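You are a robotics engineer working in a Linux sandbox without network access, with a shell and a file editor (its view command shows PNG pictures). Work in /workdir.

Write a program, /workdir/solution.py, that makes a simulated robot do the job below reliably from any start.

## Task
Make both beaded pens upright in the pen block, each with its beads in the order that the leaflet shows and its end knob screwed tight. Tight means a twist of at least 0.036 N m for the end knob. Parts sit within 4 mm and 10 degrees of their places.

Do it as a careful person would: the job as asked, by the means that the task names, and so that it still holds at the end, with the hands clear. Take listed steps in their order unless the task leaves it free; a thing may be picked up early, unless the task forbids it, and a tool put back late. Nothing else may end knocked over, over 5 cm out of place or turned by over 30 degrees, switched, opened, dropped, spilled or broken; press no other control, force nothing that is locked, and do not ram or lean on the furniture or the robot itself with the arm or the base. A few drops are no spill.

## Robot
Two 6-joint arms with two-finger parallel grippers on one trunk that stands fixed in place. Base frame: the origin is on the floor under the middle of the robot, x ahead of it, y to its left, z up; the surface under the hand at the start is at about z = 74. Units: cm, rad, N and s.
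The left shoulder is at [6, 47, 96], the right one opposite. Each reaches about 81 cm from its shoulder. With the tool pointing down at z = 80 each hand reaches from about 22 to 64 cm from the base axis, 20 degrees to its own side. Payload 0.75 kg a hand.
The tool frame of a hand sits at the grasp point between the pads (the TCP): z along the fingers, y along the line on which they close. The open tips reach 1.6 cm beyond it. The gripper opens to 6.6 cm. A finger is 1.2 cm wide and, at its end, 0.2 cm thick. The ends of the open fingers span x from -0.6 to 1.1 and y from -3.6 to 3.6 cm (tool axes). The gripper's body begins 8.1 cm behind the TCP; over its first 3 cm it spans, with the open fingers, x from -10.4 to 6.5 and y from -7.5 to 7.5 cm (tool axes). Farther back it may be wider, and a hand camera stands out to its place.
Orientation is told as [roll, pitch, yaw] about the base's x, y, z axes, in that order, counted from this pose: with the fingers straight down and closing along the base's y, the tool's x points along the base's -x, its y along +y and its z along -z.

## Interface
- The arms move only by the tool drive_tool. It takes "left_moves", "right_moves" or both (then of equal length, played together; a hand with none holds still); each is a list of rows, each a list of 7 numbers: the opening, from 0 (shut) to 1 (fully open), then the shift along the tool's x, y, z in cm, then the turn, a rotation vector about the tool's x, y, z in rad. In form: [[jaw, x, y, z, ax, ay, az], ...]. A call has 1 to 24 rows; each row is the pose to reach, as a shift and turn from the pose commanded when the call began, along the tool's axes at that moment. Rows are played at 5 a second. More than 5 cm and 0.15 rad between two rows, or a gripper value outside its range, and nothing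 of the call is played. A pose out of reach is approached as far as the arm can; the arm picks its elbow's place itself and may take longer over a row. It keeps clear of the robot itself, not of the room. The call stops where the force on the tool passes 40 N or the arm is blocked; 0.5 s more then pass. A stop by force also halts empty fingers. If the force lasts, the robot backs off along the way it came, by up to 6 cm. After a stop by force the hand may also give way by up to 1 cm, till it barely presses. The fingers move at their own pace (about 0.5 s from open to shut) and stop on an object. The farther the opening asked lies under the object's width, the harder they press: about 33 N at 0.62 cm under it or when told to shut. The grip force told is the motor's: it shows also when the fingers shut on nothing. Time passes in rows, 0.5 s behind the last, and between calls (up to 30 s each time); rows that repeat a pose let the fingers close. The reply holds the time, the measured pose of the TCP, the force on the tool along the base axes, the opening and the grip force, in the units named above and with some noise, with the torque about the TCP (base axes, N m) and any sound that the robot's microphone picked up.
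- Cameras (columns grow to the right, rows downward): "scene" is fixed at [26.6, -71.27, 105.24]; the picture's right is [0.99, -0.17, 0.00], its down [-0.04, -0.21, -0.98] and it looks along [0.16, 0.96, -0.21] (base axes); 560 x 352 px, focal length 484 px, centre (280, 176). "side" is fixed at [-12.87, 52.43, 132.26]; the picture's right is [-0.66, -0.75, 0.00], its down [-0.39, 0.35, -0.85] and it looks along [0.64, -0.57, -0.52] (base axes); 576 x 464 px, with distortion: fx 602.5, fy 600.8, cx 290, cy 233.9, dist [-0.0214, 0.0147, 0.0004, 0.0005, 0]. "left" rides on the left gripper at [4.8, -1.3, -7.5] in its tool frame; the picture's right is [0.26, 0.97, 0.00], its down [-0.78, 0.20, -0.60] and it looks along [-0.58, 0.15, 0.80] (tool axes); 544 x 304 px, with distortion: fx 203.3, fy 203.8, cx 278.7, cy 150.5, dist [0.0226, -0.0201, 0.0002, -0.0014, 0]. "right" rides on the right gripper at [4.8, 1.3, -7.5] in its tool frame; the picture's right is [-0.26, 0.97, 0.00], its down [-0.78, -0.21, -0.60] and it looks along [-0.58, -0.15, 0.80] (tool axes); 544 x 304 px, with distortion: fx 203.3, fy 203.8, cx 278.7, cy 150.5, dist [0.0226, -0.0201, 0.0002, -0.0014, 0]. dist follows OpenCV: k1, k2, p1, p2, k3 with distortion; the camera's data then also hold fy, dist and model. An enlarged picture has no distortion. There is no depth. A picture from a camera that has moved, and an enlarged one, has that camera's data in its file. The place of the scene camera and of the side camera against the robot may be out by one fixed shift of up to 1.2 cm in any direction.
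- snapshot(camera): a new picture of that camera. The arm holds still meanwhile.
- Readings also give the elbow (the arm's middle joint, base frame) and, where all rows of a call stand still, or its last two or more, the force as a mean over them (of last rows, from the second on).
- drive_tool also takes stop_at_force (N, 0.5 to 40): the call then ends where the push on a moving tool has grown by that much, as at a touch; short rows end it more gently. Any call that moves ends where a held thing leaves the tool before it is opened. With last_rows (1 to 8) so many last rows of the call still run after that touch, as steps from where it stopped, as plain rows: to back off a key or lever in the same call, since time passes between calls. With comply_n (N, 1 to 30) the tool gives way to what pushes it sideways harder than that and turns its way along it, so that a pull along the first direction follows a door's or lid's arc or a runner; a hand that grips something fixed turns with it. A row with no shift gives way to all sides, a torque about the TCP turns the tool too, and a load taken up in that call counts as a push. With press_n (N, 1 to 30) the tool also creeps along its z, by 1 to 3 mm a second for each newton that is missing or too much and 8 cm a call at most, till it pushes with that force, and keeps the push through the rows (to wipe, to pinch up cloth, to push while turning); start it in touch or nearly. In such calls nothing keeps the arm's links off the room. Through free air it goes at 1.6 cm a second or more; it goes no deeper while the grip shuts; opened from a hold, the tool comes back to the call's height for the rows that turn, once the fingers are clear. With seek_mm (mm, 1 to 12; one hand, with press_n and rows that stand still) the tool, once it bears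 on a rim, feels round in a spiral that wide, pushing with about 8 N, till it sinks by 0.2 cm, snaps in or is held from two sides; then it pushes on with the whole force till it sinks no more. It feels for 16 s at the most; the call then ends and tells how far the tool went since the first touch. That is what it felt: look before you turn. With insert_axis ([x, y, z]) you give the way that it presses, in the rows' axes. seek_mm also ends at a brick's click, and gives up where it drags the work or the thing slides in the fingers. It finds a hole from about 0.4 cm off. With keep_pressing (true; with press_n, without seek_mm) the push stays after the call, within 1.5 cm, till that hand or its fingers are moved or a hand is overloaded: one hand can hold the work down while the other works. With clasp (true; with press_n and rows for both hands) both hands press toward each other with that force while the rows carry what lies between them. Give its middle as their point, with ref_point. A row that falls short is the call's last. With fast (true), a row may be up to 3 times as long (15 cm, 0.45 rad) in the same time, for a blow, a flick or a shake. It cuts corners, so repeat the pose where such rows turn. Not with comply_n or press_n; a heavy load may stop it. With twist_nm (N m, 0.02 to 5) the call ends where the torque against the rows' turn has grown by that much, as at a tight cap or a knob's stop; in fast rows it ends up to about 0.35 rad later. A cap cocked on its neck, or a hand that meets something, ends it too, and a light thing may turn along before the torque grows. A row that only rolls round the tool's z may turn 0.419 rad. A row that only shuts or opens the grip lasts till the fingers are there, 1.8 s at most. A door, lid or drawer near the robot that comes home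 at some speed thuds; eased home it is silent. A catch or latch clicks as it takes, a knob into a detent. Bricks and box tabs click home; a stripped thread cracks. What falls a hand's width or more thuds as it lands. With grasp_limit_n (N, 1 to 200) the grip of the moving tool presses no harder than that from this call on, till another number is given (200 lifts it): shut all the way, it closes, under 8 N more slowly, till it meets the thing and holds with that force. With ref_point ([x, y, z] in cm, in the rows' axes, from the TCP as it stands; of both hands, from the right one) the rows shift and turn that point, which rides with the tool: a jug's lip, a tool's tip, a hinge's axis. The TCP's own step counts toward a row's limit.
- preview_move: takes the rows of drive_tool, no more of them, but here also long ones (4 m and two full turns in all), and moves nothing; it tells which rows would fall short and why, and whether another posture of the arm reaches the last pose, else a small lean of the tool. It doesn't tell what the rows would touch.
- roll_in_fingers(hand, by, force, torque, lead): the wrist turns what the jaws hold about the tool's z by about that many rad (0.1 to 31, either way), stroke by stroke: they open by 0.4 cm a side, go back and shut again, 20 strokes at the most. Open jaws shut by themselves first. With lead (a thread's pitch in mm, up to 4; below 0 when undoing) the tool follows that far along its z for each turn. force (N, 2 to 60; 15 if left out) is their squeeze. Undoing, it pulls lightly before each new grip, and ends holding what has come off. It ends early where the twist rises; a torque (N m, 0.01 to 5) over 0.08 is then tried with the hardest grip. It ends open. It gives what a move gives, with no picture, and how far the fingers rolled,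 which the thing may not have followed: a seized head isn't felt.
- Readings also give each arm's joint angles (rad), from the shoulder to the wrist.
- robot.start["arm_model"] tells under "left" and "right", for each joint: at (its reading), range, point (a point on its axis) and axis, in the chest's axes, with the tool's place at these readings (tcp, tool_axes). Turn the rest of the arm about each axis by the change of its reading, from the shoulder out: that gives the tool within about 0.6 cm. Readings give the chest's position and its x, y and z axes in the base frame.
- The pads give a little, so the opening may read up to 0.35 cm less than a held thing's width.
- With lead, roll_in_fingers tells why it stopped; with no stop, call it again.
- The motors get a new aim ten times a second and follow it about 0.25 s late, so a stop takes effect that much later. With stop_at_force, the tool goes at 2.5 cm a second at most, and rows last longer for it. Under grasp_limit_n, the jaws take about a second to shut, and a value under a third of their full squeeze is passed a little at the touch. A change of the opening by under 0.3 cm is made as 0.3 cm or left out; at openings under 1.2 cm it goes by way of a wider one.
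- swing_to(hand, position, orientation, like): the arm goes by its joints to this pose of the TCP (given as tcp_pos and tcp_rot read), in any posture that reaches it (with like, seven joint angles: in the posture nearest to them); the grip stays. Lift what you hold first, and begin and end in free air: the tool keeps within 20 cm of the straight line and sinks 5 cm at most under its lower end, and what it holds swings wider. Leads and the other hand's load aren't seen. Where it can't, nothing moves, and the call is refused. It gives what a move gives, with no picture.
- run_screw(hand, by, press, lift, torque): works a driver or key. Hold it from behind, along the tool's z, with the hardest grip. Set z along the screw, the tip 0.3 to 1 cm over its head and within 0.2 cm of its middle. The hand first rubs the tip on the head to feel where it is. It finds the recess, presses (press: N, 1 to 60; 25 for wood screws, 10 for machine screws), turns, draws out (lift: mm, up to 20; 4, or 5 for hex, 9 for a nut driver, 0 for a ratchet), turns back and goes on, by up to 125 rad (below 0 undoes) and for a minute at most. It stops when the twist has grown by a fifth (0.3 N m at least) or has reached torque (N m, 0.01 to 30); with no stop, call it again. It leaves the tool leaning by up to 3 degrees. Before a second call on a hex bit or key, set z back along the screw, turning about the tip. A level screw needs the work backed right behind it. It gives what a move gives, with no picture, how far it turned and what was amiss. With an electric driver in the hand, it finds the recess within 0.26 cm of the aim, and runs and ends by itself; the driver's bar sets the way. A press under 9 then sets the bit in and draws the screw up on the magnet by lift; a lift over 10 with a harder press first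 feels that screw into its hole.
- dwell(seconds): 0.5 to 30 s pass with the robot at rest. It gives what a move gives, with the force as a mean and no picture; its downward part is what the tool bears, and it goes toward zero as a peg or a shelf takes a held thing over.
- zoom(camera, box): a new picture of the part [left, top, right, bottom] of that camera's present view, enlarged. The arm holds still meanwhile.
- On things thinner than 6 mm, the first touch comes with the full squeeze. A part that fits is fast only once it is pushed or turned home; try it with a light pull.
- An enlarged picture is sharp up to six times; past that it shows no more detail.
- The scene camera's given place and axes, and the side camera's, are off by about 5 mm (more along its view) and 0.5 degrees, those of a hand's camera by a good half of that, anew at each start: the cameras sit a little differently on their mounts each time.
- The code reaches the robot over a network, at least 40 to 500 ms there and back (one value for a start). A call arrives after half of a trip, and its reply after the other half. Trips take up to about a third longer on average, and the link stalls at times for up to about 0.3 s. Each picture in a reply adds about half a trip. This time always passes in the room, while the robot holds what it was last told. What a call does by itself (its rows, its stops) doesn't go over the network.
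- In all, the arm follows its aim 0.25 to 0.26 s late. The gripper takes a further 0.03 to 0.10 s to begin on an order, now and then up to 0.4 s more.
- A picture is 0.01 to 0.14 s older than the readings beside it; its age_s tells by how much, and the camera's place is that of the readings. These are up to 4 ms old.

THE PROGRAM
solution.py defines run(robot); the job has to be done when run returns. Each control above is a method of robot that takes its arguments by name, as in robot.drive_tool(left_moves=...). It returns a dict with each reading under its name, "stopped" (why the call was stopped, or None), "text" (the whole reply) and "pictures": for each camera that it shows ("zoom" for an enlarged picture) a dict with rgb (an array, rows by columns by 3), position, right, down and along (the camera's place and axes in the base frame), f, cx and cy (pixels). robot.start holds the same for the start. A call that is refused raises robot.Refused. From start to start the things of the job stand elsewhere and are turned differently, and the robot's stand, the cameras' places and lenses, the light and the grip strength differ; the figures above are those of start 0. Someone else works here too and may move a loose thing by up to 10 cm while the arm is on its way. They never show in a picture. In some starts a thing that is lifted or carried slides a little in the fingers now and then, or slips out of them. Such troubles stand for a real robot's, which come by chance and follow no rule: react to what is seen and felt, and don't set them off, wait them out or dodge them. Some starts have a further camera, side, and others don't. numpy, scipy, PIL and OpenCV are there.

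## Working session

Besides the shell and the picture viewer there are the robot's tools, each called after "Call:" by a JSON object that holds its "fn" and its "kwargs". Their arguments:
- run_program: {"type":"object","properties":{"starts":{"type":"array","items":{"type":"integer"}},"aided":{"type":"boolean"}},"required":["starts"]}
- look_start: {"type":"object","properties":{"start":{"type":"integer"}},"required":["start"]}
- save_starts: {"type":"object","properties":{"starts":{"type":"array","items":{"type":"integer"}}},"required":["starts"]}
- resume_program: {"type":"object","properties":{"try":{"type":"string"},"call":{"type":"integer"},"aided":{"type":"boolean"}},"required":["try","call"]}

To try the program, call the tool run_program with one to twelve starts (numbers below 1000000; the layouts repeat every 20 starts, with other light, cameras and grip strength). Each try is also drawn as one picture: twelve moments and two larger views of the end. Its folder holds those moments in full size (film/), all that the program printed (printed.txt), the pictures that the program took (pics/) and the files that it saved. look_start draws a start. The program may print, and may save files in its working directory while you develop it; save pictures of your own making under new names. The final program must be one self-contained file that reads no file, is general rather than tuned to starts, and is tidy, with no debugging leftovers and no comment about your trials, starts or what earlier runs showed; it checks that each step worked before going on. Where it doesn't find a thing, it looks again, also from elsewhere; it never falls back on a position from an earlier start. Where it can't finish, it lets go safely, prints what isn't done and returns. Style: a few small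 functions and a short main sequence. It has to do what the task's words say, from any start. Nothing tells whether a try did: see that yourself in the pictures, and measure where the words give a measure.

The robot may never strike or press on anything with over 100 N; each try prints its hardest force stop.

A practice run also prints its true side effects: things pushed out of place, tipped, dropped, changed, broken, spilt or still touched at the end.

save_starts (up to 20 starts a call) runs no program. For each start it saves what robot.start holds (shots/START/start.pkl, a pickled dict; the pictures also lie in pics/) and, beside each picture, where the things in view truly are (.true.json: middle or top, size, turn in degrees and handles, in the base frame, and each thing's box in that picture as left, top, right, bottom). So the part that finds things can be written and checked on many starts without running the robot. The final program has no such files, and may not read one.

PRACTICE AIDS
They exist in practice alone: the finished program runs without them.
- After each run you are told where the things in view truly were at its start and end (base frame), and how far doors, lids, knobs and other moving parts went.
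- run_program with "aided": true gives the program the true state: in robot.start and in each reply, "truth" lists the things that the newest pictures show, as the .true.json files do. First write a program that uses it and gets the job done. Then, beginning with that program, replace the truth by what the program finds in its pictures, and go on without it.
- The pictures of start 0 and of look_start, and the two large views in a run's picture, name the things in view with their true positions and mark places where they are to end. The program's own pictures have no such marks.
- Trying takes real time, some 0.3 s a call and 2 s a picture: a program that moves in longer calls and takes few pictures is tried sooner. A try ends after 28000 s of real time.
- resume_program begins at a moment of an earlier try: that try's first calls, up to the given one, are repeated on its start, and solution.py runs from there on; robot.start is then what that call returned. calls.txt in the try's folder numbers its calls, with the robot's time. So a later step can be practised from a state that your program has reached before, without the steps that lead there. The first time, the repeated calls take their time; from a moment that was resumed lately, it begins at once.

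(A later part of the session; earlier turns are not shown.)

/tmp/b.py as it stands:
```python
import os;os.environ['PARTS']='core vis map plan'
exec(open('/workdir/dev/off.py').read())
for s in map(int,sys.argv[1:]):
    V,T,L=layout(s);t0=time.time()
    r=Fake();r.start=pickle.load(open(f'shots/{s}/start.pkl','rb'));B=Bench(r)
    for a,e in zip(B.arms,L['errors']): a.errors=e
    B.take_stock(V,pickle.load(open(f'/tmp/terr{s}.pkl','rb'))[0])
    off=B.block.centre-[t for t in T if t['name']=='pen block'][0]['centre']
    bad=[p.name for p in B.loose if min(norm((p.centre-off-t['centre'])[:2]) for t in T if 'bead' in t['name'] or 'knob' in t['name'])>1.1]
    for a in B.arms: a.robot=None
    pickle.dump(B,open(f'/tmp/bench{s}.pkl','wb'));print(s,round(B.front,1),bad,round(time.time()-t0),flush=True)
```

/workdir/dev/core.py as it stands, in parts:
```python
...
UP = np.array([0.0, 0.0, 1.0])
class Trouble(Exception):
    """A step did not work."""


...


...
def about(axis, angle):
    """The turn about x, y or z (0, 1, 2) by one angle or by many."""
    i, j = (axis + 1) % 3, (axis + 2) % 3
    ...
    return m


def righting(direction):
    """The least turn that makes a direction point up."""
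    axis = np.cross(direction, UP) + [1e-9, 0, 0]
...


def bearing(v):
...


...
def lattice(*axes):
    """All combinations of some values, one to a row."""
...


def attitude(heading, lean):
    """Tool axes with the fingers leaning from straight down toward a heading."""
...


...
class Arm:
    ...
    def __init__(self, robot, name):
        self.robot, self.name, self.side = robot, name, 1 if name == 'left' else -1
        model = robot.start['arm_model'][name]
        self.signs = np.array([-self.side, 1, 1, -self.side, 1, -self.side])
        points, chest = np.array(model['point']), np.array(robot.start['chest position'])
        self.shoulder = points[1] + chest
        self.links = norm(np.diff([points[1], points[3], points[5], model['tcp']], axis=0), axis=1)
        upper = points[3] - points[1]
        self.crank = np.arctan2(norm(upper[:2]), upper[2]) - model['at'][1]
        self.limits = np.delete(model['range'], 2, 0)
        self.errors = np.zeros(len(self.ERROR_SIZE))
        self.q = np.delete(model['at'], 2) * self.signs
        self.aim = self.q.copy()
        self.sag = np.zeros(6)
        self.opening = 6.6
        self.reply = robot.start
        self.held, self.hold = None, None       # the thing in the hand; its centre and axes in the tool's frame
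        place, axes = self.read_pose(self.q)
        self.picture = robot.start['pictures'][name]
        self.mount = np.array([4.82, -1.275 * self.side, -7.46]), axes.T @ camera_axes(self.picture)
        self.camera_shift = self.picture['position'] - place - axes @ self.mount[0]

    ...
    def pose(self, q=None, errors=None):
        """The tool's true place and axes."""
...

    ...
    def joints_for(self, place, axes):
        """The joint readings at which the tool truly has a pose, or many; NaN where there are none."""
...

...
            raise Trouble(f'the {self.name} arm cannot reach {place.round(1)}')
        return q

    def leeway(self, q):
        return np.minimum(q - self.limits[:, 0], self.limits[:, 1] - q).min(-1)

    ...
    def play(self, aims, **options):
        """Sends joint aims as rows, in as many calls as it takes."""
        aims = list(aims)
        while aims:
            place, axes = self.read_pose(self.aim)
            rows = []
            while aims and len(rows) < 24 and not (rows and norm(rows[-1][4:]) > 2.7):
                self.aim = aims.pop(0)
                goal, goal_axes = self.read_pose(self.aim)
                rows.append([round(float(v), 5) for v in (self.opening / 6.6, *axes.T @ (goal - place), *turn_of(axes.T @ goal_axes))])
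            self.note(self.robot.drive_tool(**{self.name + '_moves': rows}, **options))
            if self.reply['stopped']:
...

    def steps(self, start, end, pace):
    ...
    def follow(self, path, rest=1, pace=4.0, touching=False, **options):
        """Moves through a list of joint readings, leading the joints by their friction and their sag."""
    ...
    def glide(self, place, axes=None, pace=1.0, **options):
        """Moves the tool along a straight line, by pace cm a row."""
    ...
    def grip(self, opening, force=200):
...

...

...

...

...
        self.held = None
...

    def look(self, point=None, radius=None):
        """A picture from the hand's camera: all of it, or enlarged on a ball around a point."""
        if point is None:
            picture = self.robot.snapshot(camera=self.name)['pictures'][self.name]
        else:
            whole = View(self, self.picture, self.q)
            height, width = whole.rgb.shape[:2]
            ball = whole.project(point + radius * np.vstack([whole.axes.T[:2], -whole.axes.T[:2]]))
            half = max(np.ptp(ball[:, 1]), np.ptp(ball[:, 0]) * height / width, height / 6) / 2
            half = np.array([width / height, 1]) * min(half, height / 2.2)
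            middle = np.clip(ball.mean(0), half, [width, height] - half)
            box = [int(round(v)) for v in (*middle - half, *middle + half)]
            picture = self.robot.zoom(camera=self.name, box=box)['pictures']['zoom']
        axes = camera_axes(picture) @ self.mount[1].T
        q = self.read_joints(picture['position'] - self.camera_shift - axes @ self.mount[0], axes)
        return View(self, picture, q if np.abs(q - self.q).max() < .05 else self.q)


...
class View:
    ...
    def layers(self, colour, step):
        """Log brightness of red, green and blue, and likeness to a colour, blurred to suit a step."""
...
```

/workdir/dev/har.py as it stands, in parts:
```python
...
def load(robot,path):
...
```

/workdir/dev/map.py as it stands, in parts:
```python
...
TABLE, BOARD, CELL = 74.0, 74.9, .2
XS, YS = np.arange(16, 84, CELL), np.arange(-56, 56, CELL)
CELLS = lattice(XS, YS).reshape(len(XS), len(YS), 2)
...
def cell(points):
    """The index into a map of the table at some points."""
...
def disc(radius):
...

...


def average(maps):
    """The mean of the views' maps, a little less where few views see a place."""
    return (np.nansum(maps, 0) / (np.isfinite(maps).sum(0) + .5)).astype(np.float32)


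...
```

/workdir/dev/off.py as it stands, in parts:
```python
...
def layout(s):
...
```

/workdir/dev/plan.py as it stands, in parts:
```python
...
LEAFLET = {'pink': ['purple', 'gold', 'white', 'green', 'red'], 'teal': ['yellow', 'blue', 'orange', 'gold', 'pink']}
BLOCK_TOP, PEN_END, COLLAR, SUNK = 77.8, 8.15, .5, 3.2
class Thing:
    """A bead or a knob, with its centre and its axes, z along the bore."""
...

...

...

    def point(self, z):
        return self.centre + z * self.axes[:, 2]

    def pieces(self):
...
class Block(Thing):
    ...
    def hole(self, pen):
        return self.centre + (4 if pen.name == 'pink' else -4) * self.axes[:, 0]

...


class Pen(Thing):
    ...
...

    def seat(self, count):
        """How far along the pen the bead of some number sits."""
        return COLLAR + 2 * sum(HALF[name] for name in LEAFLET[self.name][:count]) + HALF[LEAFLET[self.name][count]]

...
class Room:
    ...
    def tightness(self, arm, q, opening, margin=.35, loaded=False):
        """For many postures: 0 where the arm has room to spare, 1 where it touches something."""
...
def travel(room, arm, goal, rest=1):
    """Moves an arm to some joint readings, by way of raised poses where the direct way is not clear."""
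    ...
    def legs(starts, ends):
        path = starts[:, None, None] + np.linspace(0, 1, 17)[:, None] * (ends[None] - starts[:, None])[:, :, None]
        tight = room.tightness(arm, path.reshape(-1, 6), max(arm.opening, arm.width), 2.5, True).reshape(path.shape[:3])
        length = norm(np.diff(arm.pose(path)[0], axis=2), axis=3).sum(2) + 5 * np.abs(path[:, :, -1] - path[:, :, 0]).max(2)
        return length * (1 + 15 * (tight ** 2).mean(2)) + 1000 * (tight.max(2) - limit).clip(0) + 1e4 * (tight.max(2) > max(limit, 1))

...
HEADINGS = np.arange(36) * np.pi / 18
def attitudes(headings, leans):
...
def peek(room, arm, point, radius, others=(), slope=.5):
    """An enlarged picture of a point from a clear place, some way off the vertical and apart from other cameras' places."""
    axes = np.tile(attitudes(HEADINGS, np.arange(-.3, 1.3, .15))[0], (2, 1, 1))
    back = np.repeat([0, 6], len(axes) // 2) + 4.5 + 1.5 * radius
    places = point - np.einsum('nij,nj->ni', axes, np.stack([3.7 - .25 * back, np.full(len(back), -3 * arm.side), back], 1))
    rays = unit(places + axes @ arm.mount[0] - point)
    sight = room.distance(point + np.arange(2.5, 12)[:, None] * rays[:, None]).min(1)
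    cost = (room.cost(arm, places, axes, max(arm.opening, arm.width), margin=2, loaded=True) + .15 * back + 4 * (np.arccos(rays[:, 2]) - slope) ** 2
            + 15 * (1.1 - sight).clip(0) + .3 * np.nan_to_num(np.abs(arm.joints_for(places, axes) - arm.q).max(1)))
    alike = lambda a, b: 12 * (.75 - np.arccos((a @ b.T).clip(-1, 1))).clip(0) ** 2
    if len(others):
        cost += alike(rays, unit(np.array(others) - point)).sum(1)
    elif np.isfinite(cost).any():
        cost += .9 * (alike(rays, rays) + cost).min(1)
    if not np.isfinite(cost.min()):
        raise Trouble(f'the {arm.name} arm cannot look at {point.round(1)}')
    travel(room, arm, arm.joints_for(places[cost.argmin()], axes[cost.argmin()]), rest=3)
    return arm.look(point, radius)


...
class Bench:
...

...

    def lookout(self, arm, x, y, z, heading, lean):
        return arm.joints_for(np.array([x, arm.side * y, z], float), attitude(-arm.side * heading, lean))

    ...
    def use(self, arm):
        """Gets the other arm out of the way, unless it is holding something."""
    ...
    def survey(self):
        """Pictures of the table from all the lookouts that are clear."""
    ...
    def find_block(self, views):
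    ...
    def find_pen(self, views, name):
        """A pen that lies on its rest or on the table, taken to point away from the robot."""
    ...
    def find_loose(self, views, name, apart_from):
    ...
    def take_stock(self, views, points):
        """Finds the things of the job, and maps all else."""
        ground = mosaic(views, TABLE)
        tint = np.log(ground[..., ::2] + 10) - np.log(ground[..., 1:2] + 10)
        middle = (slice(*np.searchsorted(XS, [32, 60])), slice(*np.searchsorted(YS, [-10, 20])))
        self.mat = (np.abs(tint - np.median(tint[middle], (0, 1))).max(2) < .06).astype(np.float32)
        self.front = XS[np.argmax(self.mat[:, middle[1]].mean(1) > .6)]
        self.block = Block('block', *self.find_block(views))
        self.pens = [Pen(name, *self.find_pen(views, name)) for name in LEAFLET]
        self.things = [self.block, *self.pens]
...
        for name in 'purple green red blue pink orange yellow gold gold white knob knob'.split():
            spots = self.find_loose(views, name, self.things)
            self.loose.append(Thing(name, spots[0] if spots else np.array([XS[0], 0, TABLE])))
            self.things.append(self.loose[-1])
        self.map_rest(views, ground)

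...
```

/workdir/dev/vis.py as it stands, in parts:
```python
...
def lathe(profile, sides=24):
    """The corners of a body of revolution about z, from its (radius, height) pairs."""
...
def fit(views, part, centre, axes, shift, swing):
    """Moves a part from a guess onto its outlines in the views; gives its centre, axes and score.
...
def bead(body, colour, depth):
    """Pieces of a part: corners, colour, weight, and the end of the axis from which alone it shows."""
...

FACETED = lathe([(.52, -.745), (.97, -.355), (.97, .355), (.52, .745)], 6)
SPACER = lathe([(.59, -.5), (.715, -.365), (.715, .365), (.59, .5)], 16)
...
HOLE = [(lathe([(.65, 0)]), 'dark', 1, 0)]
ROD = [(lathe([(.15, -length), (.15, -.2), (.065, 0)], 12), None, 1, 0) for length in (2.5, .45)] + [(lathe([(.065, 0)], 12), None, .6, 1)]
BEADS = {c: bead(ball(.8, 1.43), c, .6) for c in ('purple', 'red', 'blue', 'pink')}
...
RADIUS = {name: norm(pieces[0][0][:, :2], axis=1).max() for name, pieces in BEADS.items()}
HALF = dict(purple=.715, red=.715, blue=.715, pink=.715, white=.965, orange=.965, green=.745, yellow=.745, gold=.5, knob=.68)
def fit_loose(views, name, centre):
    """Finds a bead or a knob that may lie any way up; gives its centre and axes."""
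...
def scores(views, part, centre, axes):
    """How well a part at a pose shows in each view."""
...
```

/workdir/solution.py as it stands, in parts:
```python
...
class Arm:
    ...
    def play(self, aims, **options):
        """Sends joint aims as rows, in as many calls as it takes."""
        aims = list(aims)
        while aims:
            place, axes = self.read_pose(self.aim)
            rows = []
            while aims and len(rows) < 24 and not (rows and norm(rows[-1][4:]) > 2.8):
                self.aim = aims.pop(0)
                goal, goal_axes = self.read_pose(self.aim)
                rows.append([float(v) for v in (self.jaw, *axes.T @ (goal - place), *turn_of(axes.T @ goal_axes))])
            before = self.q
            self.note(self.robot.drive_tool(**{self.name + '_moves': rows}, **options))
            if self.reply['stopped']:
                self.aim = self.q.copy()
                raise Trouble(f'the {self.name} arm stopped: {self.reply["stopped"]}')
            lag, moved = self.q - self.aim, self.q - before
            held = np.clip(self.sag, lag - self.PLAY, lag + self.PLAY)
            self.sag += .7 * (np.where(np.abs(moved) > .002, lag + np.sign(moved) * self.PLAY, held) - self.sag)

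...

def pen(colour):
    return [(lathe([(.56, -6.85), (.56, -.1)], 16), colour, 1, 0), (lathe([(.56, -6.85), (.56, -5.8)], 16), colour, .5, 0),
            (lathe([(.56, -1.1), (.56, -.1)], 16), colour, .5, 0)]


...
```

View /workdir/v/m.png

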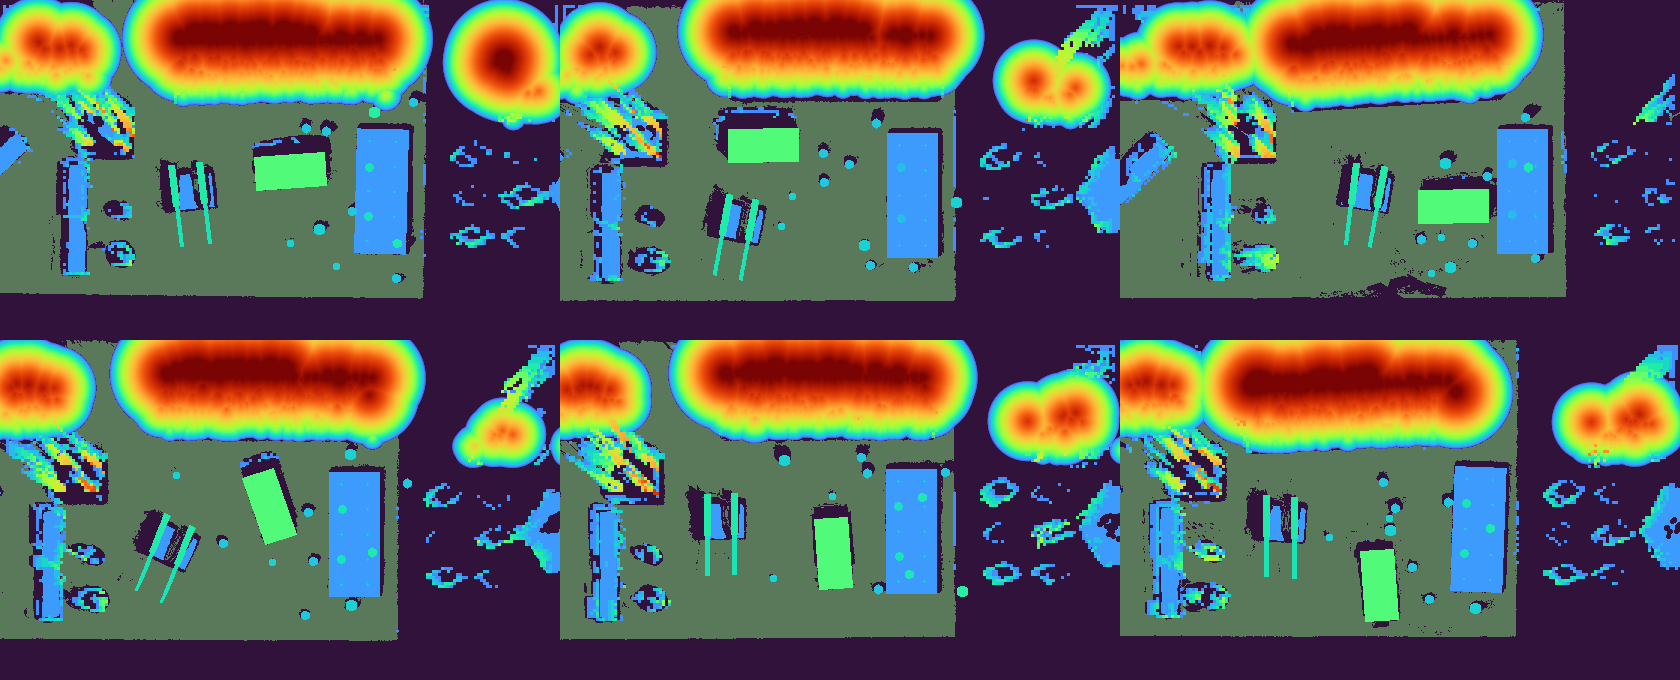

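```bash
cd /workdir; python - <<'EOF'
p=open('dev/plan.py').read()
a=p.index("        for point in points[points[:, 2] > TABLE + 5]:");b=p.index("        for name in 'purple green")
p=p[:a]+"        self.fixed = slopes(points[points[:, 2] > TABLE + 4.5])\n"+p[b:]
p=p.replace("arm.opening, 2.5, True)","max(arm.opening, arm.width), 2.5, True)").replace("room.cost(arm, places, axes, arm.opening, margin=2","room.cost(arm, places, axes, max(arm.opening, arm.width), margin=2")
p=p.replace("""    def lookout(self, arm,""","""    def move_block(self, centre, axes):
        self.block.centre, self.block.axes = centre, axes @ about(2, np.pi * (axes[:, 0] @ self.block.axes[:, 0] < 0))
        for pen in self.pens:
            if pen.standing:
                pen.centre, pen.axes = self.block.stand(pen), np.eye(3)

    def lookout(self, arm,""")
p=p.replace("""else -4) * self.axes[:, 0]
""","""else -4) * self.axes[:, 0]

    def stand(self, pen):
        return self.hole(pen) + (PEN_END - SUNK) * UP
""")
open('dev/plan.py','w').write(p)
m=open('dev/map.py').read()
m=m.replace("def average(maps):",'''def slopes(points):
    """The heights of steep slopes, as the leaflet's, that lead up to some points; strays don't count."""
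    cones = points[:, 2] - 2.1 * norm(CELLS[1::4, 1::4, None] - points[:, :2], axis=3)
    third = np.sort(np.dstack([cones, np.full((*cones.shape[:2], 3), TABLE)]), 2)[..., -3]
    return cv2.resize(third.astype(np.float32), (len(YS), len(XS)))


def average(maps):''')
open('dev/map.py','w').write(m)
c=open('dev/core.py').read()
c=c.replace("""                self.aim = self.q.copy()
                raise Trouble(f'the {self.name} arm {self.reply["stopped"]}')
""","""                self.aim = self.q - self.sag
                raise Stopped(f'the {self.name} arm stopped: {self.reply["stopped"]}')
""")
c=c.replace('''    """A step did not work."""
''','''    """A step did not work."""


class Stopped(Trouble):
    """The robot ended a move early."""
''')
c=c.replace("rows.append([float(v) for v in (","rows.append([round(float(v), 5) for v in (")
c=c.replace('''    def leeway(self, q):''','''    def reach(self, place, axes):
        q = self.joints_for(place, axes)
        if np.isnan(q).any():
            raise Trouble(f'the {self.name} arm cannot reach {place.round(1)}')
        return q

    def leeway(self, q):''')
c=c.replace('''    def look(self, point=None''','''    def roll(self, angle, pace=.4, **options):
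        """Turns the last joint alone, to some reading."""
        angles = np.linspace(self.aim[5], angle, int(abs(angle - self.aim[5]) / pace) + 2)
        self.play([np.append(self.aim[:5], a) for a in angles[1:]], **options)

    def take(self, thing):
        place, axes = self.pose()
        self.held, self.hold = thing, (axes.T @ (thing.centre - place), axes.T @ thing.axes)

    def carried(self, q=None):
        """The centre and the axes of the thing in the hand."""
        place, axes = self.pose(q)
        return place + axes @ self.hold[0], axes @ self.hold[1]

    def release(self, opening):
        self.held.centre, self.held.axes = self.carried()
        self.held = None
        self.grip(opening)

    def look(self, point=None''')
open('dev/core.py','w').write(c)
EOF
cat > dev/act.py <<'EOF'


# ---------------------------------------------------------------- choosing grasps

LEANS = np.arange(-4, 7) * .15
GRASPS = attitudes(HEADINGS, LEANS)[0]
FINGERTIPS = np.array([[-.2, 0, 1.7], [.85, 0, 1.7]])
PEN_PAD, PEN_GRIP = np.array([.3, 0, .9]), -1.8      # where a pen lies in the tool's frame; where on the pen


def pad(part):
    """Where a part is to lie in the tool's frame; a knob, on the axis about which the hand rolls."""
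    return np.array([.05, 0, 1.35] if part.name == 'knob' else [.35, 0, 1.25])


def gape(part):
    return 2 * RADIUS[part.name] + .9


def above_floor(places, axes, floor):
    """Raises poses of the tool till the fingertips are off the surface below."""
    lowest = (places[:, None] + FINGERTIPS @ axes.transpose(0, 2, 1))[..., 2].min(1)
    return places + (floor + .15 - lowest).clip(0)[:, None] * UP


def grasps(room, arm, part):
    """The tool's place for each of the GRASPS on a loose part, and its cost."""
    floor = room.layers[cell(part.centre)][0].clip(TABLE, BOARD)
    places = above_floor(part.centre - GRASPS @ pad(part), GRASPS, floor if part.centre[2] > BOARD + .3 else TABLE)
    closing = GRASPS[:, :, 1] @ part.axes
    cost = room.cost(arm, places, GRASPS, gape(part)) + .3 * room.cost(arm, places + 3.5 * UP, GRASPS, gape(part))
    if part.name in ('green', 'yellow'):
        cost += 1.5 * np.cos(3 * bearing(closing)) ** 2
    return places, cost + 3 * closing[:, 2] ** 2


def by_lean(cost):
    return cost.reshape(len(HEADINGS), -1).min(0)


def tilts(part, axes, bores):
    """How far from upright a part is in each of some attitudes, for each way its bore may lie in the hand."""
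    rise = axes[:, 2] @ bores.T
    return np.arccos((rise if part.name == 'knob' else np.abs(rise)).clip(-1, 1))


def free_spots(bench, room):
    """Some places on the mat with nothing near, from the middle outward."""
    clear = (room.layers[..., 6] < TABLE + .1) & (cv2.erode(cv2.dilate(bench.mat, disc(.3)), disc(2)) > 0) & (XS[:, None] > bench.front + 3)
    spots = CELLS[::12, ::12][clear[::12, ::12]]
    return spots[np.argsort(norm(spots - [37, 0], axis=1))[:40:3]]


def choose(bench, room, part, onward):
    """The best arm, place and axes to grasp a part with, and a spot to take it to first, if it needs one.

    onward gives for each arm what each of the LEANS costs in the work that the part is fetched for.
    """
    picks = {arm: grasps(room, arm, part) for arm in bench.arms}
    options = [(np.inf, None, 0, None)]
    if part.axes[2, 2] > .97:
        for arm, later in onward.items():
            total = picks[arm][1] + np.tile(later, len(HEADINGS))
            options.append((total.min(), arm, total.argmin(), None))
    for spot in free_spots(bench, room) if min(o[0] for o in options) > 3.5 else ():
        there = Thing(part.name, np.append(spot, TABLE + HALF[part.name]))
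        puts = {arm: by_lean(grasps(room, arm, there)[1]) for arm in bench.arms}
        later = 2.5 + min((puts[arm] + later).min() for arm, later in onward.items())
        for arm in bench.arms:
            askew = tilts(part, GRASPS[:len(LEANS)], part.axes[:, 2] @ GRASPS)
            total = picks[arm][1] + (puts[arm][:, None] + 5 * askew ** 2).min(0) + later
            options.append((total.min(), arm, total.argmin(), spot))
    _, arm, best, spot = min(options, key=lambda o: o[0])
    return (arm, picks[arm][0][best], GRASPS[best], spot) if arm else (None,) * 4


def upright_poses(arm, centre):
    """The tool's places and axes, all round, that hold its thing upright at a point."""
    axes = about(2, HEADINGS) @ righting(arm.hold[1][:, 2])
    return centre - axes @ arm.hold[0], axes


def best_upright(room, arm, centres, opening):
    """The best axes in which to hold a thing upright on its way through some points."""
    cost = sum(room.cost(arm, *upright_poses(arm, centre), opening) for centre in centres)
    if not np.isfinite(cost.min()):
        raise Trouble(f'the {arm.name} arm cannot hold the {arm.held} upright at {centres[0].round(1)}')
    return upright_poses(arm, centres[0])[1][cost.argmin()]


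# ---------------------------------------------------------------- looking closely

def examine(bench, arm, part):
    """Looks at a loose part from several sides till its place and its bore are clear; tells whether it is there."""
    room, views, shape = bench.room(), [], BEADS[part.name]
    while len(views) < 4:
        views.append(peek(room, bench.use(arm), part.centre, 2.2, [v.place for v in views], .5 if len(views) < 2 else .8))
        if len(views) > 1:
            centre, axes = fit_loose(views, part.name, part.centre)
            outline, ends = scores(views, shape[:1], centre, axes), scores(views, shape[1:], centre, axes)
            if outline.max() < (.12 if part.name == 'knob' else .27) or not .3 < centre[2] - TABLE < 3:
                return False
            part.centre, part.axes = centre, axes
            if outline.min() > .55 * outline.max() and ends.max() > .25:
                return True
    return part.name != 'knob' or np.median(ends) > .2


def locate(bench, part, onward):
    """Finds a loose part, searching the table anew if it is not where it was; gives the arm that saw it."""
    for count in (0, 3, 8):
        others = [thing for thing in bench.things if thing is not part and all(thing is not arm.held for arm in bench.arms)]
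        spots = bench.find_loose(bench.survey(), part.name, others)[:count] if count else [part.centre]
        for spot in spots:
            part.centre, part.axes = spot, np.eye(3) if count else part.axes
            arm = choose(bench, bench.room([part]), part, onward)[0] or bench.arms[int(spot[1] < 0)]
            if norm(spot - arm.shoulder) < 80 and examine(bench, arm, part):
                return arm
    raise Trouble(f'the {part} is not to be found')


def check_hold(arm):
    """Sees how the thing in a hand lies between the fingers."""
    thing, shape = arm.held, arm.held.shape()
    view = arm.look(arm.carried()[0] - 3.5 * arm.carried()[1][:, 2], 5) if isinstance(thing, Pen) else arm.look(arm.carried()[0], 1.4)
    centre, axes, score = max((fit([view], shape, *arm.carried(view.q), shift, [swing, swing, .25])
                               for shift, swing in ((.1, .03), (.25, .15))), key=lambda f: f[2])
    if score < .2:
        raise Trouble(f'the {thing} is not as it should be in the hand')
    place, tool = arm.pose(view.q)
    arm.hold = tool.T @ (centre - place), tool.T @ axes


# ---------------------------------------------------------------- taking and putting down

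def descend(arm, place, axes, heights):
    """Comes down on a place in ever shorter steps, each of which makes up for the last one's miss."""
    for height in heights:
        arm.follow([arm.reach(place + height * UP, axes)], pace=1)


def pick(bench, arm, thing, place, axes, opening, force):
    arm.opening = opening
    travel(bench.room(), bench.use(arm), arm.reach(place + 3.5 * UP, axes))
    descend(arm, place, axes, (1.6, .7, .25, 0))
    arm.grip(0, force)
    if not .6 < arm.width < opening - .3:
        raise Trouble(f'the fingers did not close on the {thing}')
    arm.take(thing)
    arm.hold[0][1] = 0
    arm.glide(arm.pose()[0] + 3.2 * UP, axes)


def put_down(bench, arm, spot):
    """Sets the bead or knob in a hand on the mat, as nearly upright as the hand can."""
    part, room = arm.held, bench.room()
    bore = arm.hold[1][:, 2]
    axes = np.vstack([GRASPS, *(about(2, HEADINGS) @ righting(sign * bore) for sign in (1, -1))])
    askew = tilts(part, axes, bore)
    height = TABLE + .08 + np.where(askew < .15, HALF[part.name], RADIUS[part.name])
    places = np.c_[np.tile(spot, (len(axes), 1)), height] - axes @ arm.hold[0]
    places = above_floor(places, axes, TABLE + np.abs(axes[:, 2, 1]) * gape(part) / 2)
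    cost = room.cost(arm, places, axes, gape(part)) + 10 * askew ** 2
    place, axes = places[cost.argmin()], axes[cost.argmin()]
    travel(room, arm, arm.reach(place + 3.5 * UP, axes))
    descend(arm, place, axes, (1.6, .7, .25, 0))
    arm.release(gape(part) + .4)
    arm.glide(place + 4 * UP, axes)
    part.axes = np.eye(3)


def fetch(bench, part, onward):
    """Takes a part up for some work, by way of a free spot if it lies askew or out of the way; gives the arm."""
    arm = locate(bench, part, onward)
    for _ in range(6):
        chosen, place, axes, spot = choose(bench, bench.room([part]), part, onward)
        if chosen is None:
            break
        if chosen is arm:
            pick(bench, arm, part, place, axes, gape(part), 15)
            if spot is None:
                return arm
            put_down(bench, arm, spot)
        arm = locate(bench, part, onward)
    raise Trouble(f'there is no way to take the {part} upright')


# ---------------------------------------------------------------- standing the pens in the block

def examine_pen(bench, arm, pen):
    """Looks at a pen that is not in the block; tells whether it is there."""
    views = []
    for _ in range(2):
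        views.append(peek(bench.room(), bench.use(arm), pen.point(-2.5), 5.5, [v.place for v in views], .35))
    ways = [(pen.centre, pen.axes), (pen.point(-7), pen.axes @ about(0, np.pi))]
    centre, axes, score = max((fit(views, pen.shape(), *way, .45, [.05, .05, 0]) for way in ways), key=lambda f: f[2])
    if score > .5:
        pen.centre, pen.axes = centre, axes
    return score > .5


def choose_pen_grasp(bench, pen):
    """The best arm, place and axes to take a lying pen with, so that it can go into its hole."""
    leans = np.arange(-.55, -.1, .07)
    room, axes = bench.room([pen]), attitude(bearing(pen.axes[:, 2]), leans)
    places = above_floor(pen.point(PEN_GRIP) - axes @ PEN_PAD, axes, TABLE)
    upright, options = attitudes(HEADINGS, np.pi / 2 + leans)[0], []
    for arm in bench.arms:
        later = sum(room.cost(arm, bench.block.stand(pen) + (PEN_GRIP + lift) * UP - upright @ PEN_PAD, upright, 2.4) for lift in (0, 5))
        total = room.cost(arm, places, axes, 2.4) + room.cost(arm, places + 3.5 * UP, axes, 2.4) + by_lean(later)
        options.append((total.min(), arm, places[total.argmin()], axes[total.argmin()]))
    cost, *best = min(options, key=lambda o: o[0])
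    if not np.isfinite(cost):
        raise Trouble(f'no arm can take the {pen} to its hole')
    return best


def find_hole(bench, arm, pen):
    """Measures a pen's hole, and finds the block anew if it has been moved."""
    for searched in range(3):
        if searched:
            bench.move_block(*bench.find_block(bench.survey()))
        hole, views = bench.block.hole(pen), []
        for _ in range(2):
            views.append(peek(bench.room(), bench.use(arm), hole, 2.2, [v.place for v in views], .45))
        centre, axes, _ = fit(views, HOLE, hole, np.eye(3), [.6, .6, .3], 0)
        if scores(views, HOLE, centre, axes).min() > .4:
            bench.block.centre = bench.block.centre + centre - hole
            return centre
    raise Trouble(f'the hole for the {pen} is not to be found')


def insert(bench, arm, pen):
    """Stands the pen in a hand in its hole."""
    hole = find_hole(bench, arm, pen)
    check_hold(arm)
    stand = hole + (PEN_END - SUNK) * UP
    axes = best_upright(bench.room(), arm, [stand, stand + 5 * UP], 2.4)
    travel(bench.room(), arm, arm.reach(stand + 6 * UP - axes @ arm.hold[0], axes), rest=2)
    check_hold(arm)
    axes = righting(axes @ arm.hold[1][:, 2]) @ axes
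    place = stand - axes @ arm.hold[0]
    descend(arm, place, axes, (4.6, 3.8, 3.2, 2.7, 2.2))
    arm.glide(place - .15 * UP, axes, pace=.4, touching=True, rest=2)
    if arm.carried()[0][2] > stand[2] + .6:
        raise Trouble(f'the {pen} does not go into its hole')
    arm.release(3)
    pen.standing = True
    bench.move_block(bench.block.centre + (pen.point(SUNK - PEN_END) - hole) * [.5, .5, 0], bench.block.axes)
    arm.glide(arm.pose()[0] - 5 * axes[:, 2] + UP, axes, rest=2)
    check_standing(arm, pen)


def check_standing(arm, pen):
    view = arm.look(pen.point(-2.5), 3.5)
    centre, axes, score = fit([view], pen.shape(), pen.centre, pen.axes, [.2, .2, .3], [.04, .04, 0])
    if score < .3:
        pen.standing = False
        raise Trouble(f'the {pen} does not stand in its hole')


def stand_pen(bench, pen):
    for searched in range(3):
        if searched:
            pen.centre, pen.axes = bench.find_pen(bench.survey(), pen.name)
        if examine_pen(bench, choose_pen_grasp(bench, pen)[0], pen):
            arm, place, axes = choose_pen_grasp(bench, pen)
            pick(bench, arm, pen, place, axes, 2.6, 24)
            return insert(bench, arm, pen)
    raise Trouble(f'the {pen} is not to be found')


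# ---------------------------------------------------------------- threading

def threading_way(pen, part):
    """Where a bead hovers over the rod, and how far down it is taken."""
    half, seat = HALF[part.name], pen.seat(len(pen.beads))
    return PEN_END + half + 2, max(seat + .15, min(seat + .8, PEN_END - half - .7))


def threading_costs(bench, room, pen, part):
    """For each arm, what it costs to thread a bead that is held at each of the LEANS."""
    places = [bench.block.stand(pen) + z * UP - GRASPS @ pad(part) for z in threading_way(pen, part)]
    return {arm: by_lean(sum(room.cost(arm, p, GRASPS, 3) for p in places)) + 4 * (LEANS - .45) ** 2 + np.where(LEANS < .1, np.inf, 0)
            for arm in bench.arms}


def hover_over_rod(room, arm, tip, axes):
    """Brings the part in a hand over the end of a rod, looking at that from two sides; gives where it is."""
    over = tip + (HALF[arm.held.name] + 2) * UP - axes @ (arm.hold[0] + [(1 + axes[2, 2]) < .03, 0, 0])
    views = [peek(room, arm, tip, 1.8, [over + axes @ arm.mount[0]], .8)]
    travel(room, arm, arm.reach(over, axes), rest=3)
    views.append(arm.look(tip - .4 * UP, 1.6))
    check_hold(arm)
    found = max((fit(views, ROD, tip + shift, np.eye(3), [.35, .35, .15], [.02, .02, 0]) for shift in .45 * lattice([-1, 1], [-1, 1], [0])), key=lambda f: f[2])
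    if scores(views, ROD, *found[:2]).min() < .35:
        raise Trouble('the end of the rod is not to be seen')
    return found[0]


def lower_onto(arm, tip, axes):
    """Lowers the part in a hand till its bore is just over a rod's end; gives the tool's pose where they meet."""
    axes = righting(axes @ arm.hold[1][:, 2]) @ axes
    place = tip + HALF[arm.held.name] * UP - axes @ arm.hold[0]
    descend(arm, place, axes, (1.4, .9))
    for _ in range(4):
        descend(arm, place, axes, (.55, .3))
        if norm((arm.carried()[0] - tip)[:2]) < (.05 if arm.held.name == 'knob' else .09):
            break
        descend(arm, place, axes, (1.1,))
    return place, axes


def thread(bench, pen, bead):
    arm = fetch(bench, bead, threading_costs(bench, bench.room([pen]), pen, bead))
    half, stand = HALF[bead.name], bench.block.stand(pen)
    high, low = threading_way(pen, bead)
    axes = best_upright(bench.room([pen]), arm, [stand + high * UP, stand + low * UP], 3)
    tip = hover_over_rod(bench.room(), arm, stand + PEN_END * UP, axes)
    place, axes = lower_onto(arm, tip, axes)
    depth = min(2 * half + .6, PEN_END + half - low)
    arm.glide(place - .4 * UP, axes, pace=.2, touching=True)
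    arm.glide(place - depth * UP, axes, pace=.3, touching=True, rest=2)
    check_through(arm, depth - 2 * half)
    place = np.append(stand[:2] + (tip - stand)[:2] * (low / PEN_END) ** 2, tip[2] - PEN_END + low) - axes @ arm.hold[0]
    arm.glide(place, axes, pace=.6, touching=True)
    arm.release(3.4)
    arm.play([arm.aim] * 2)
    seat = np.append(bead.centre[:2], tip[2] - PEN_END + pen.seat(len(pen.beads)))
    view = arm.look(seat, 2)
    centre, _, score = fit([view], bead.shape(), seat, bead.axes, [.25, .25, .15], [.03, .03, .5])
    arm.glide(np.append(arm.pose()[0][:2], tip[2] + 3.5), axes, pace=1.5)
    if score < .3:
        raise Trouble(f'the {bead} is not on its pen')
    pen.beads.append(bead.name)
    bench.things.remove(bead)
    bench.loose.remove(bead)


def check_through(arm, length):
    """Sees that the rod has come out of the top of the bead in a hand."""
    centre, axes = arm.carried()
    tip = centre + (HALF[arm.held.name] + length) * axes[:, 2]
    view = arm.look(centre + .6 * axes[:, 2], 1.8)
    found = fit([view], ROD[1:], tip, axes, [.04, .04, .15], 0)
EOF
python - <<'EOF'
p=open('/workdir/dev/plan.py').read()
p=p.replace('''    def point(self, z):''','''    def __str__(self):
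        return 'knob' if self.name == 'knob' else f'{self.name} bead'

    def shape(self):
        return BEADS[self.name]

    def point(self, z):''')
p=p.replace('''    def seat(self, count):''','''    def __str__(self):
        return f'{self.name} pen'

    def shape(self):
        low = SUNK - PEN_END if self.standing else -6.85
        barrel = [(lathe([(.56, a), (.56, b)], 16), self.name, weight, 0) for a, b, weight in ((low, -.1, 1), (low, low + 1, .5), (-1.1, -.1, .5))]
        return barrel + [(lathe([(.15, .6), (.15, 3)], 12), None, .3, 0)] * (not self.beads)

    def seat(self, count):''')
open('/workdir/dev/plan.py','w').write(p)
v=open('/workdir/dev/vis.py').read()
a=v.index('def pen(colour)');b=v.index('FACETED =')
open('/workdir/dev/vis.py','w').write(v[:a]+v[b:])
EOF
dev/py /tmp/b.py 0 1 2 3 4 5 6 7 8 9 > /tmp/d0.txt 2>&1 & dev/py /tmp/b.py 10 11 12 13 14 15 16 17 18 19 > /tmp/d1.txt 2>&1; wait; cat /tmp/d0.txt /tmp/d1.txt | tr '\n' ';'
cat > /tmp/q.py <<'EOF'
import os;os.environ['PARTS']='core vis map plan act'
exec(open('/workdir/dev/off.py').read())
for s in map(int,sys.argv[1:]):
    B=pickle.load(open(f'/tmp/bench{s}.pkl','rb'));V,T,L=layout(s);t0=time.time();row=[]
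    off=(B.block.centre-[t for t in T if t['name']=='pen block'][0]['centre'])*[1,1,0]
    for p in B.loose:
        t=min(T,key=lambda t:norm((p.centre-off-t['centre'])[:2]));p.centre=np.append(p.centre[:2],t['centre'][2]);p.axes=about(2,np.radians(t['yaw']+90))@about(1,np.radians(min(t['tilt'],180-t['tilt'])))
    for pen in B.pens:
        try: a,pl,ax=choose_pen_grasp(B,pen);row.append(f"{pen.name}:{a.name[0]} j6 {a.joints_for(pl,ax)[5]:.1f}")
        except Trouble as e: row.append('NOPEN')
        pen.standing=True;pen.centre,pen.axes=B.block.stand(pen),np.eye(3)
    for k in range(5):
        for pen in B.pens:
            b=[p for p in B.loose if p.name==LEAFLET[pen.name][k]][0]
            on=threading_costs(B,B.room([pen]),pen,b);room=B.room([b]);a,pl,ax,spot=choose(B,room,b,on)
            if a is None: row.append(f'{b.name[:3]}:NONE{b.centre[:2].round()}')
            else: row.append(f"{b.name[:3]}:{a.name[0]}{room.tightness(a,a.joints_for(pl,ax)[None],gape(b))[0]*10:.0f}{'' if spot is None else '*'}")
            pen.beads.append(b.name);B.loose.remove(b);B.things.remove(b)
    print(s,B.block.centre[:2].round(),' '.join(row),round(time.time()-t0),flush=True)
EOF
echo; dev/py /tmp/q.py 0 1 2 3 4 5 6 7 8 9 > /tmp/d0.txt 2>&1 & dev/py /tmp/q.py 10 11 12 13 14 15 16 17 18 19 > /tmp/d1.txt 2>&1; wait; cat /tmp/d0.txt /tmp/d1.txt
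```

```text
0 24.8 [] 28;1 24.8 [] 26;2 25.2 [] 28;3 24.0 [] 29;4 24.8 [] 28;5 24.6 [] 29;6 24.6 [] 28;7 24.4 [] 26;8 19.8 [] 28;9 30.0 [] 27;10 24.4 [] 27;11 24.0 [] 27;12 24.6 [] 25;13 24.6 [] 26;14 24.4 [] 29;15 24.8 [] 30;16 24.8 [] 28;17 24.8 [] 27;18 24.4 [] 28;19 24.0 [] 27;
0 [54.  5.] pink:l j6 1.7 teal:l j6 2.0 pur:l2 yel:r6 gol:r2 blu:r2 whi:l0 ora:l0 gre:r1* gol:r0 red:r2* pin:l2 2
1 [50. -2.] pink:l j6 2.2 teal:l j6 2.0 pur:r8* yel:r2 gol:r0 blu:r0 whi:r0* ora:r0 gre:r5 gol:r0 red:r2 pin:r2 2
2 [57.  4.] pink:l j6 2.4 teal:l j6 2.2 pur:r2* yel:r4 gol:r5 blu:r3 whi:r2 ora:r0 gre:r0* gol:r0 red:l2 pin:r2 2
3 [55. 15.] pink:l j6 2.6 teal:l j6 2.2 pur:l2 yel:r2* gol:r0* blu:l2 whi:l0 ora:r0* gre:l2 gol:l0 red:l2 pin:l2 2
4 [51.  3.] pink:l j6 -3.0 teal:l j6 2.9 pur:r1* yel:l2 gol:r0 blu:l2 whi:l0 ora:r0* gre:r4 gol:r0 red:r2 pin:r2 1
5 [ 43. -11.] pink:l j6 2.3 teal:l j6 2.2 pur:r4 yel:r2 gol:r0 blu:r2 whi:r0 ora:r1 gre:r2 gol:r0 red:r2 pin:r2 1
6 [59. -5.] pink:l j6 2.4 NOPEN pur:r2 yel:r2 gol:r0 blu:r2 whi:r0 ora:r0 gre:r2 gol:r0 red:r0* pin:r0 1
7 [52.  3.] pink:l j6 2.4 teal:l j6 2.4 pur:r2 yel:r0* gol:r1 blu:l2 whi:l0 ora:r0 gre:r3* gol:r0 red:r0 pin:NONE[61.  4.] 2
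8 [ 40. -12.] pink:l j6 1.6 teal:r j6 -2.2 pur:r2 yel:r2 gol:r0 blu:r2 whi:r1 ora:r1 gre:r2 gol:r0 red:r2 pin:r2 1
9 [53. -4.] pink:l j6 1.9 teal:l j6 1.9 pur:r2 yel:r3 gol:r0 blu:r2 whi:r0 ora:r0 gre:r2 gol:r0 red:r2 pin:r2 1
10 [55.  5.] pink:l j6 2.4 teal:l j6 2.3 pur:l2 yel:r2 gol:r1 blu:l2 whi:r0* ora:r0 gre:l2 gol:r0 red:r3 pin:r2 1
11 [51.  2.] pink:l j6 2.8 teal:l j6 2.7 pur:l2 yel:r2* gol:r0 blu:r2 whi:r0 ora:r0 gre:r2 gol:r0 red:l2 pin:l2 1
12 [48. -3.] pink:l j6 2.4 teal:l j6 2.3 pur:r0* yel:r6* gol:r0 blu:r2 whi:r0 ora:r4 gre:r2 gol:r0 red:r2 pin:r2 1
13 [44.  5.] pink:l j6 1.7 teal:l j6 1.8 pur:r2 yel:r4 gol:r0 blu:r2 whi:r0 ora:r0 gre:r2 gol:r0 red:r6* pin:r2 1
14 [41.  1.] pink:l j6 2.5 teal:l j6 2.4 pur:r2 yel:r2 gol:r0 blu:r2 whi:r0* ora:l0 gre:r2 gol:r0 red:r2 pin:r2 1
15 [54. -5.] pink:l j6 1.5 teal:r j6 -1.9 pur:l2 yel:r2 gol:r1 blu:r2 whi:r0 ora:r0 gre:r2 gol:r0 red:r2 pin:r2 1
16 [48.  4.] pink:l j6 2.0 teal:l j6 2.0 pur:l2 yel:l2 gol:r0 blu:r2 whi:NONE[55.  1.] ora:r0 gre:r3 gol:r0 red:l2 pin:r4 1
17 [35.  4.] pink:l j6 2.5 teal:l j6 2.4 pur:l2 yel:l5 gol:r0 blu:r0 whi:r8 ora:r0 gre:r6 gol:r0 red:r2 pin:r2 1
18 [52.  4.] pink:l j6 2.3 teal:l j6 2.2 pur:l2 yel:r2 gol:r0 blu:r2 whi:l0 ora:r0 gre:l2 gol:r0 red:l2 pin:r2 1
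19 [49.  2.] pink:l j6 2.0 teal:l j6 2.0 pur:r2 yel:r2 gol:r0 blu:r2 whi:r0 ora:r0 gre:r2 gol:r0 red:r0* pin:r2 1
```

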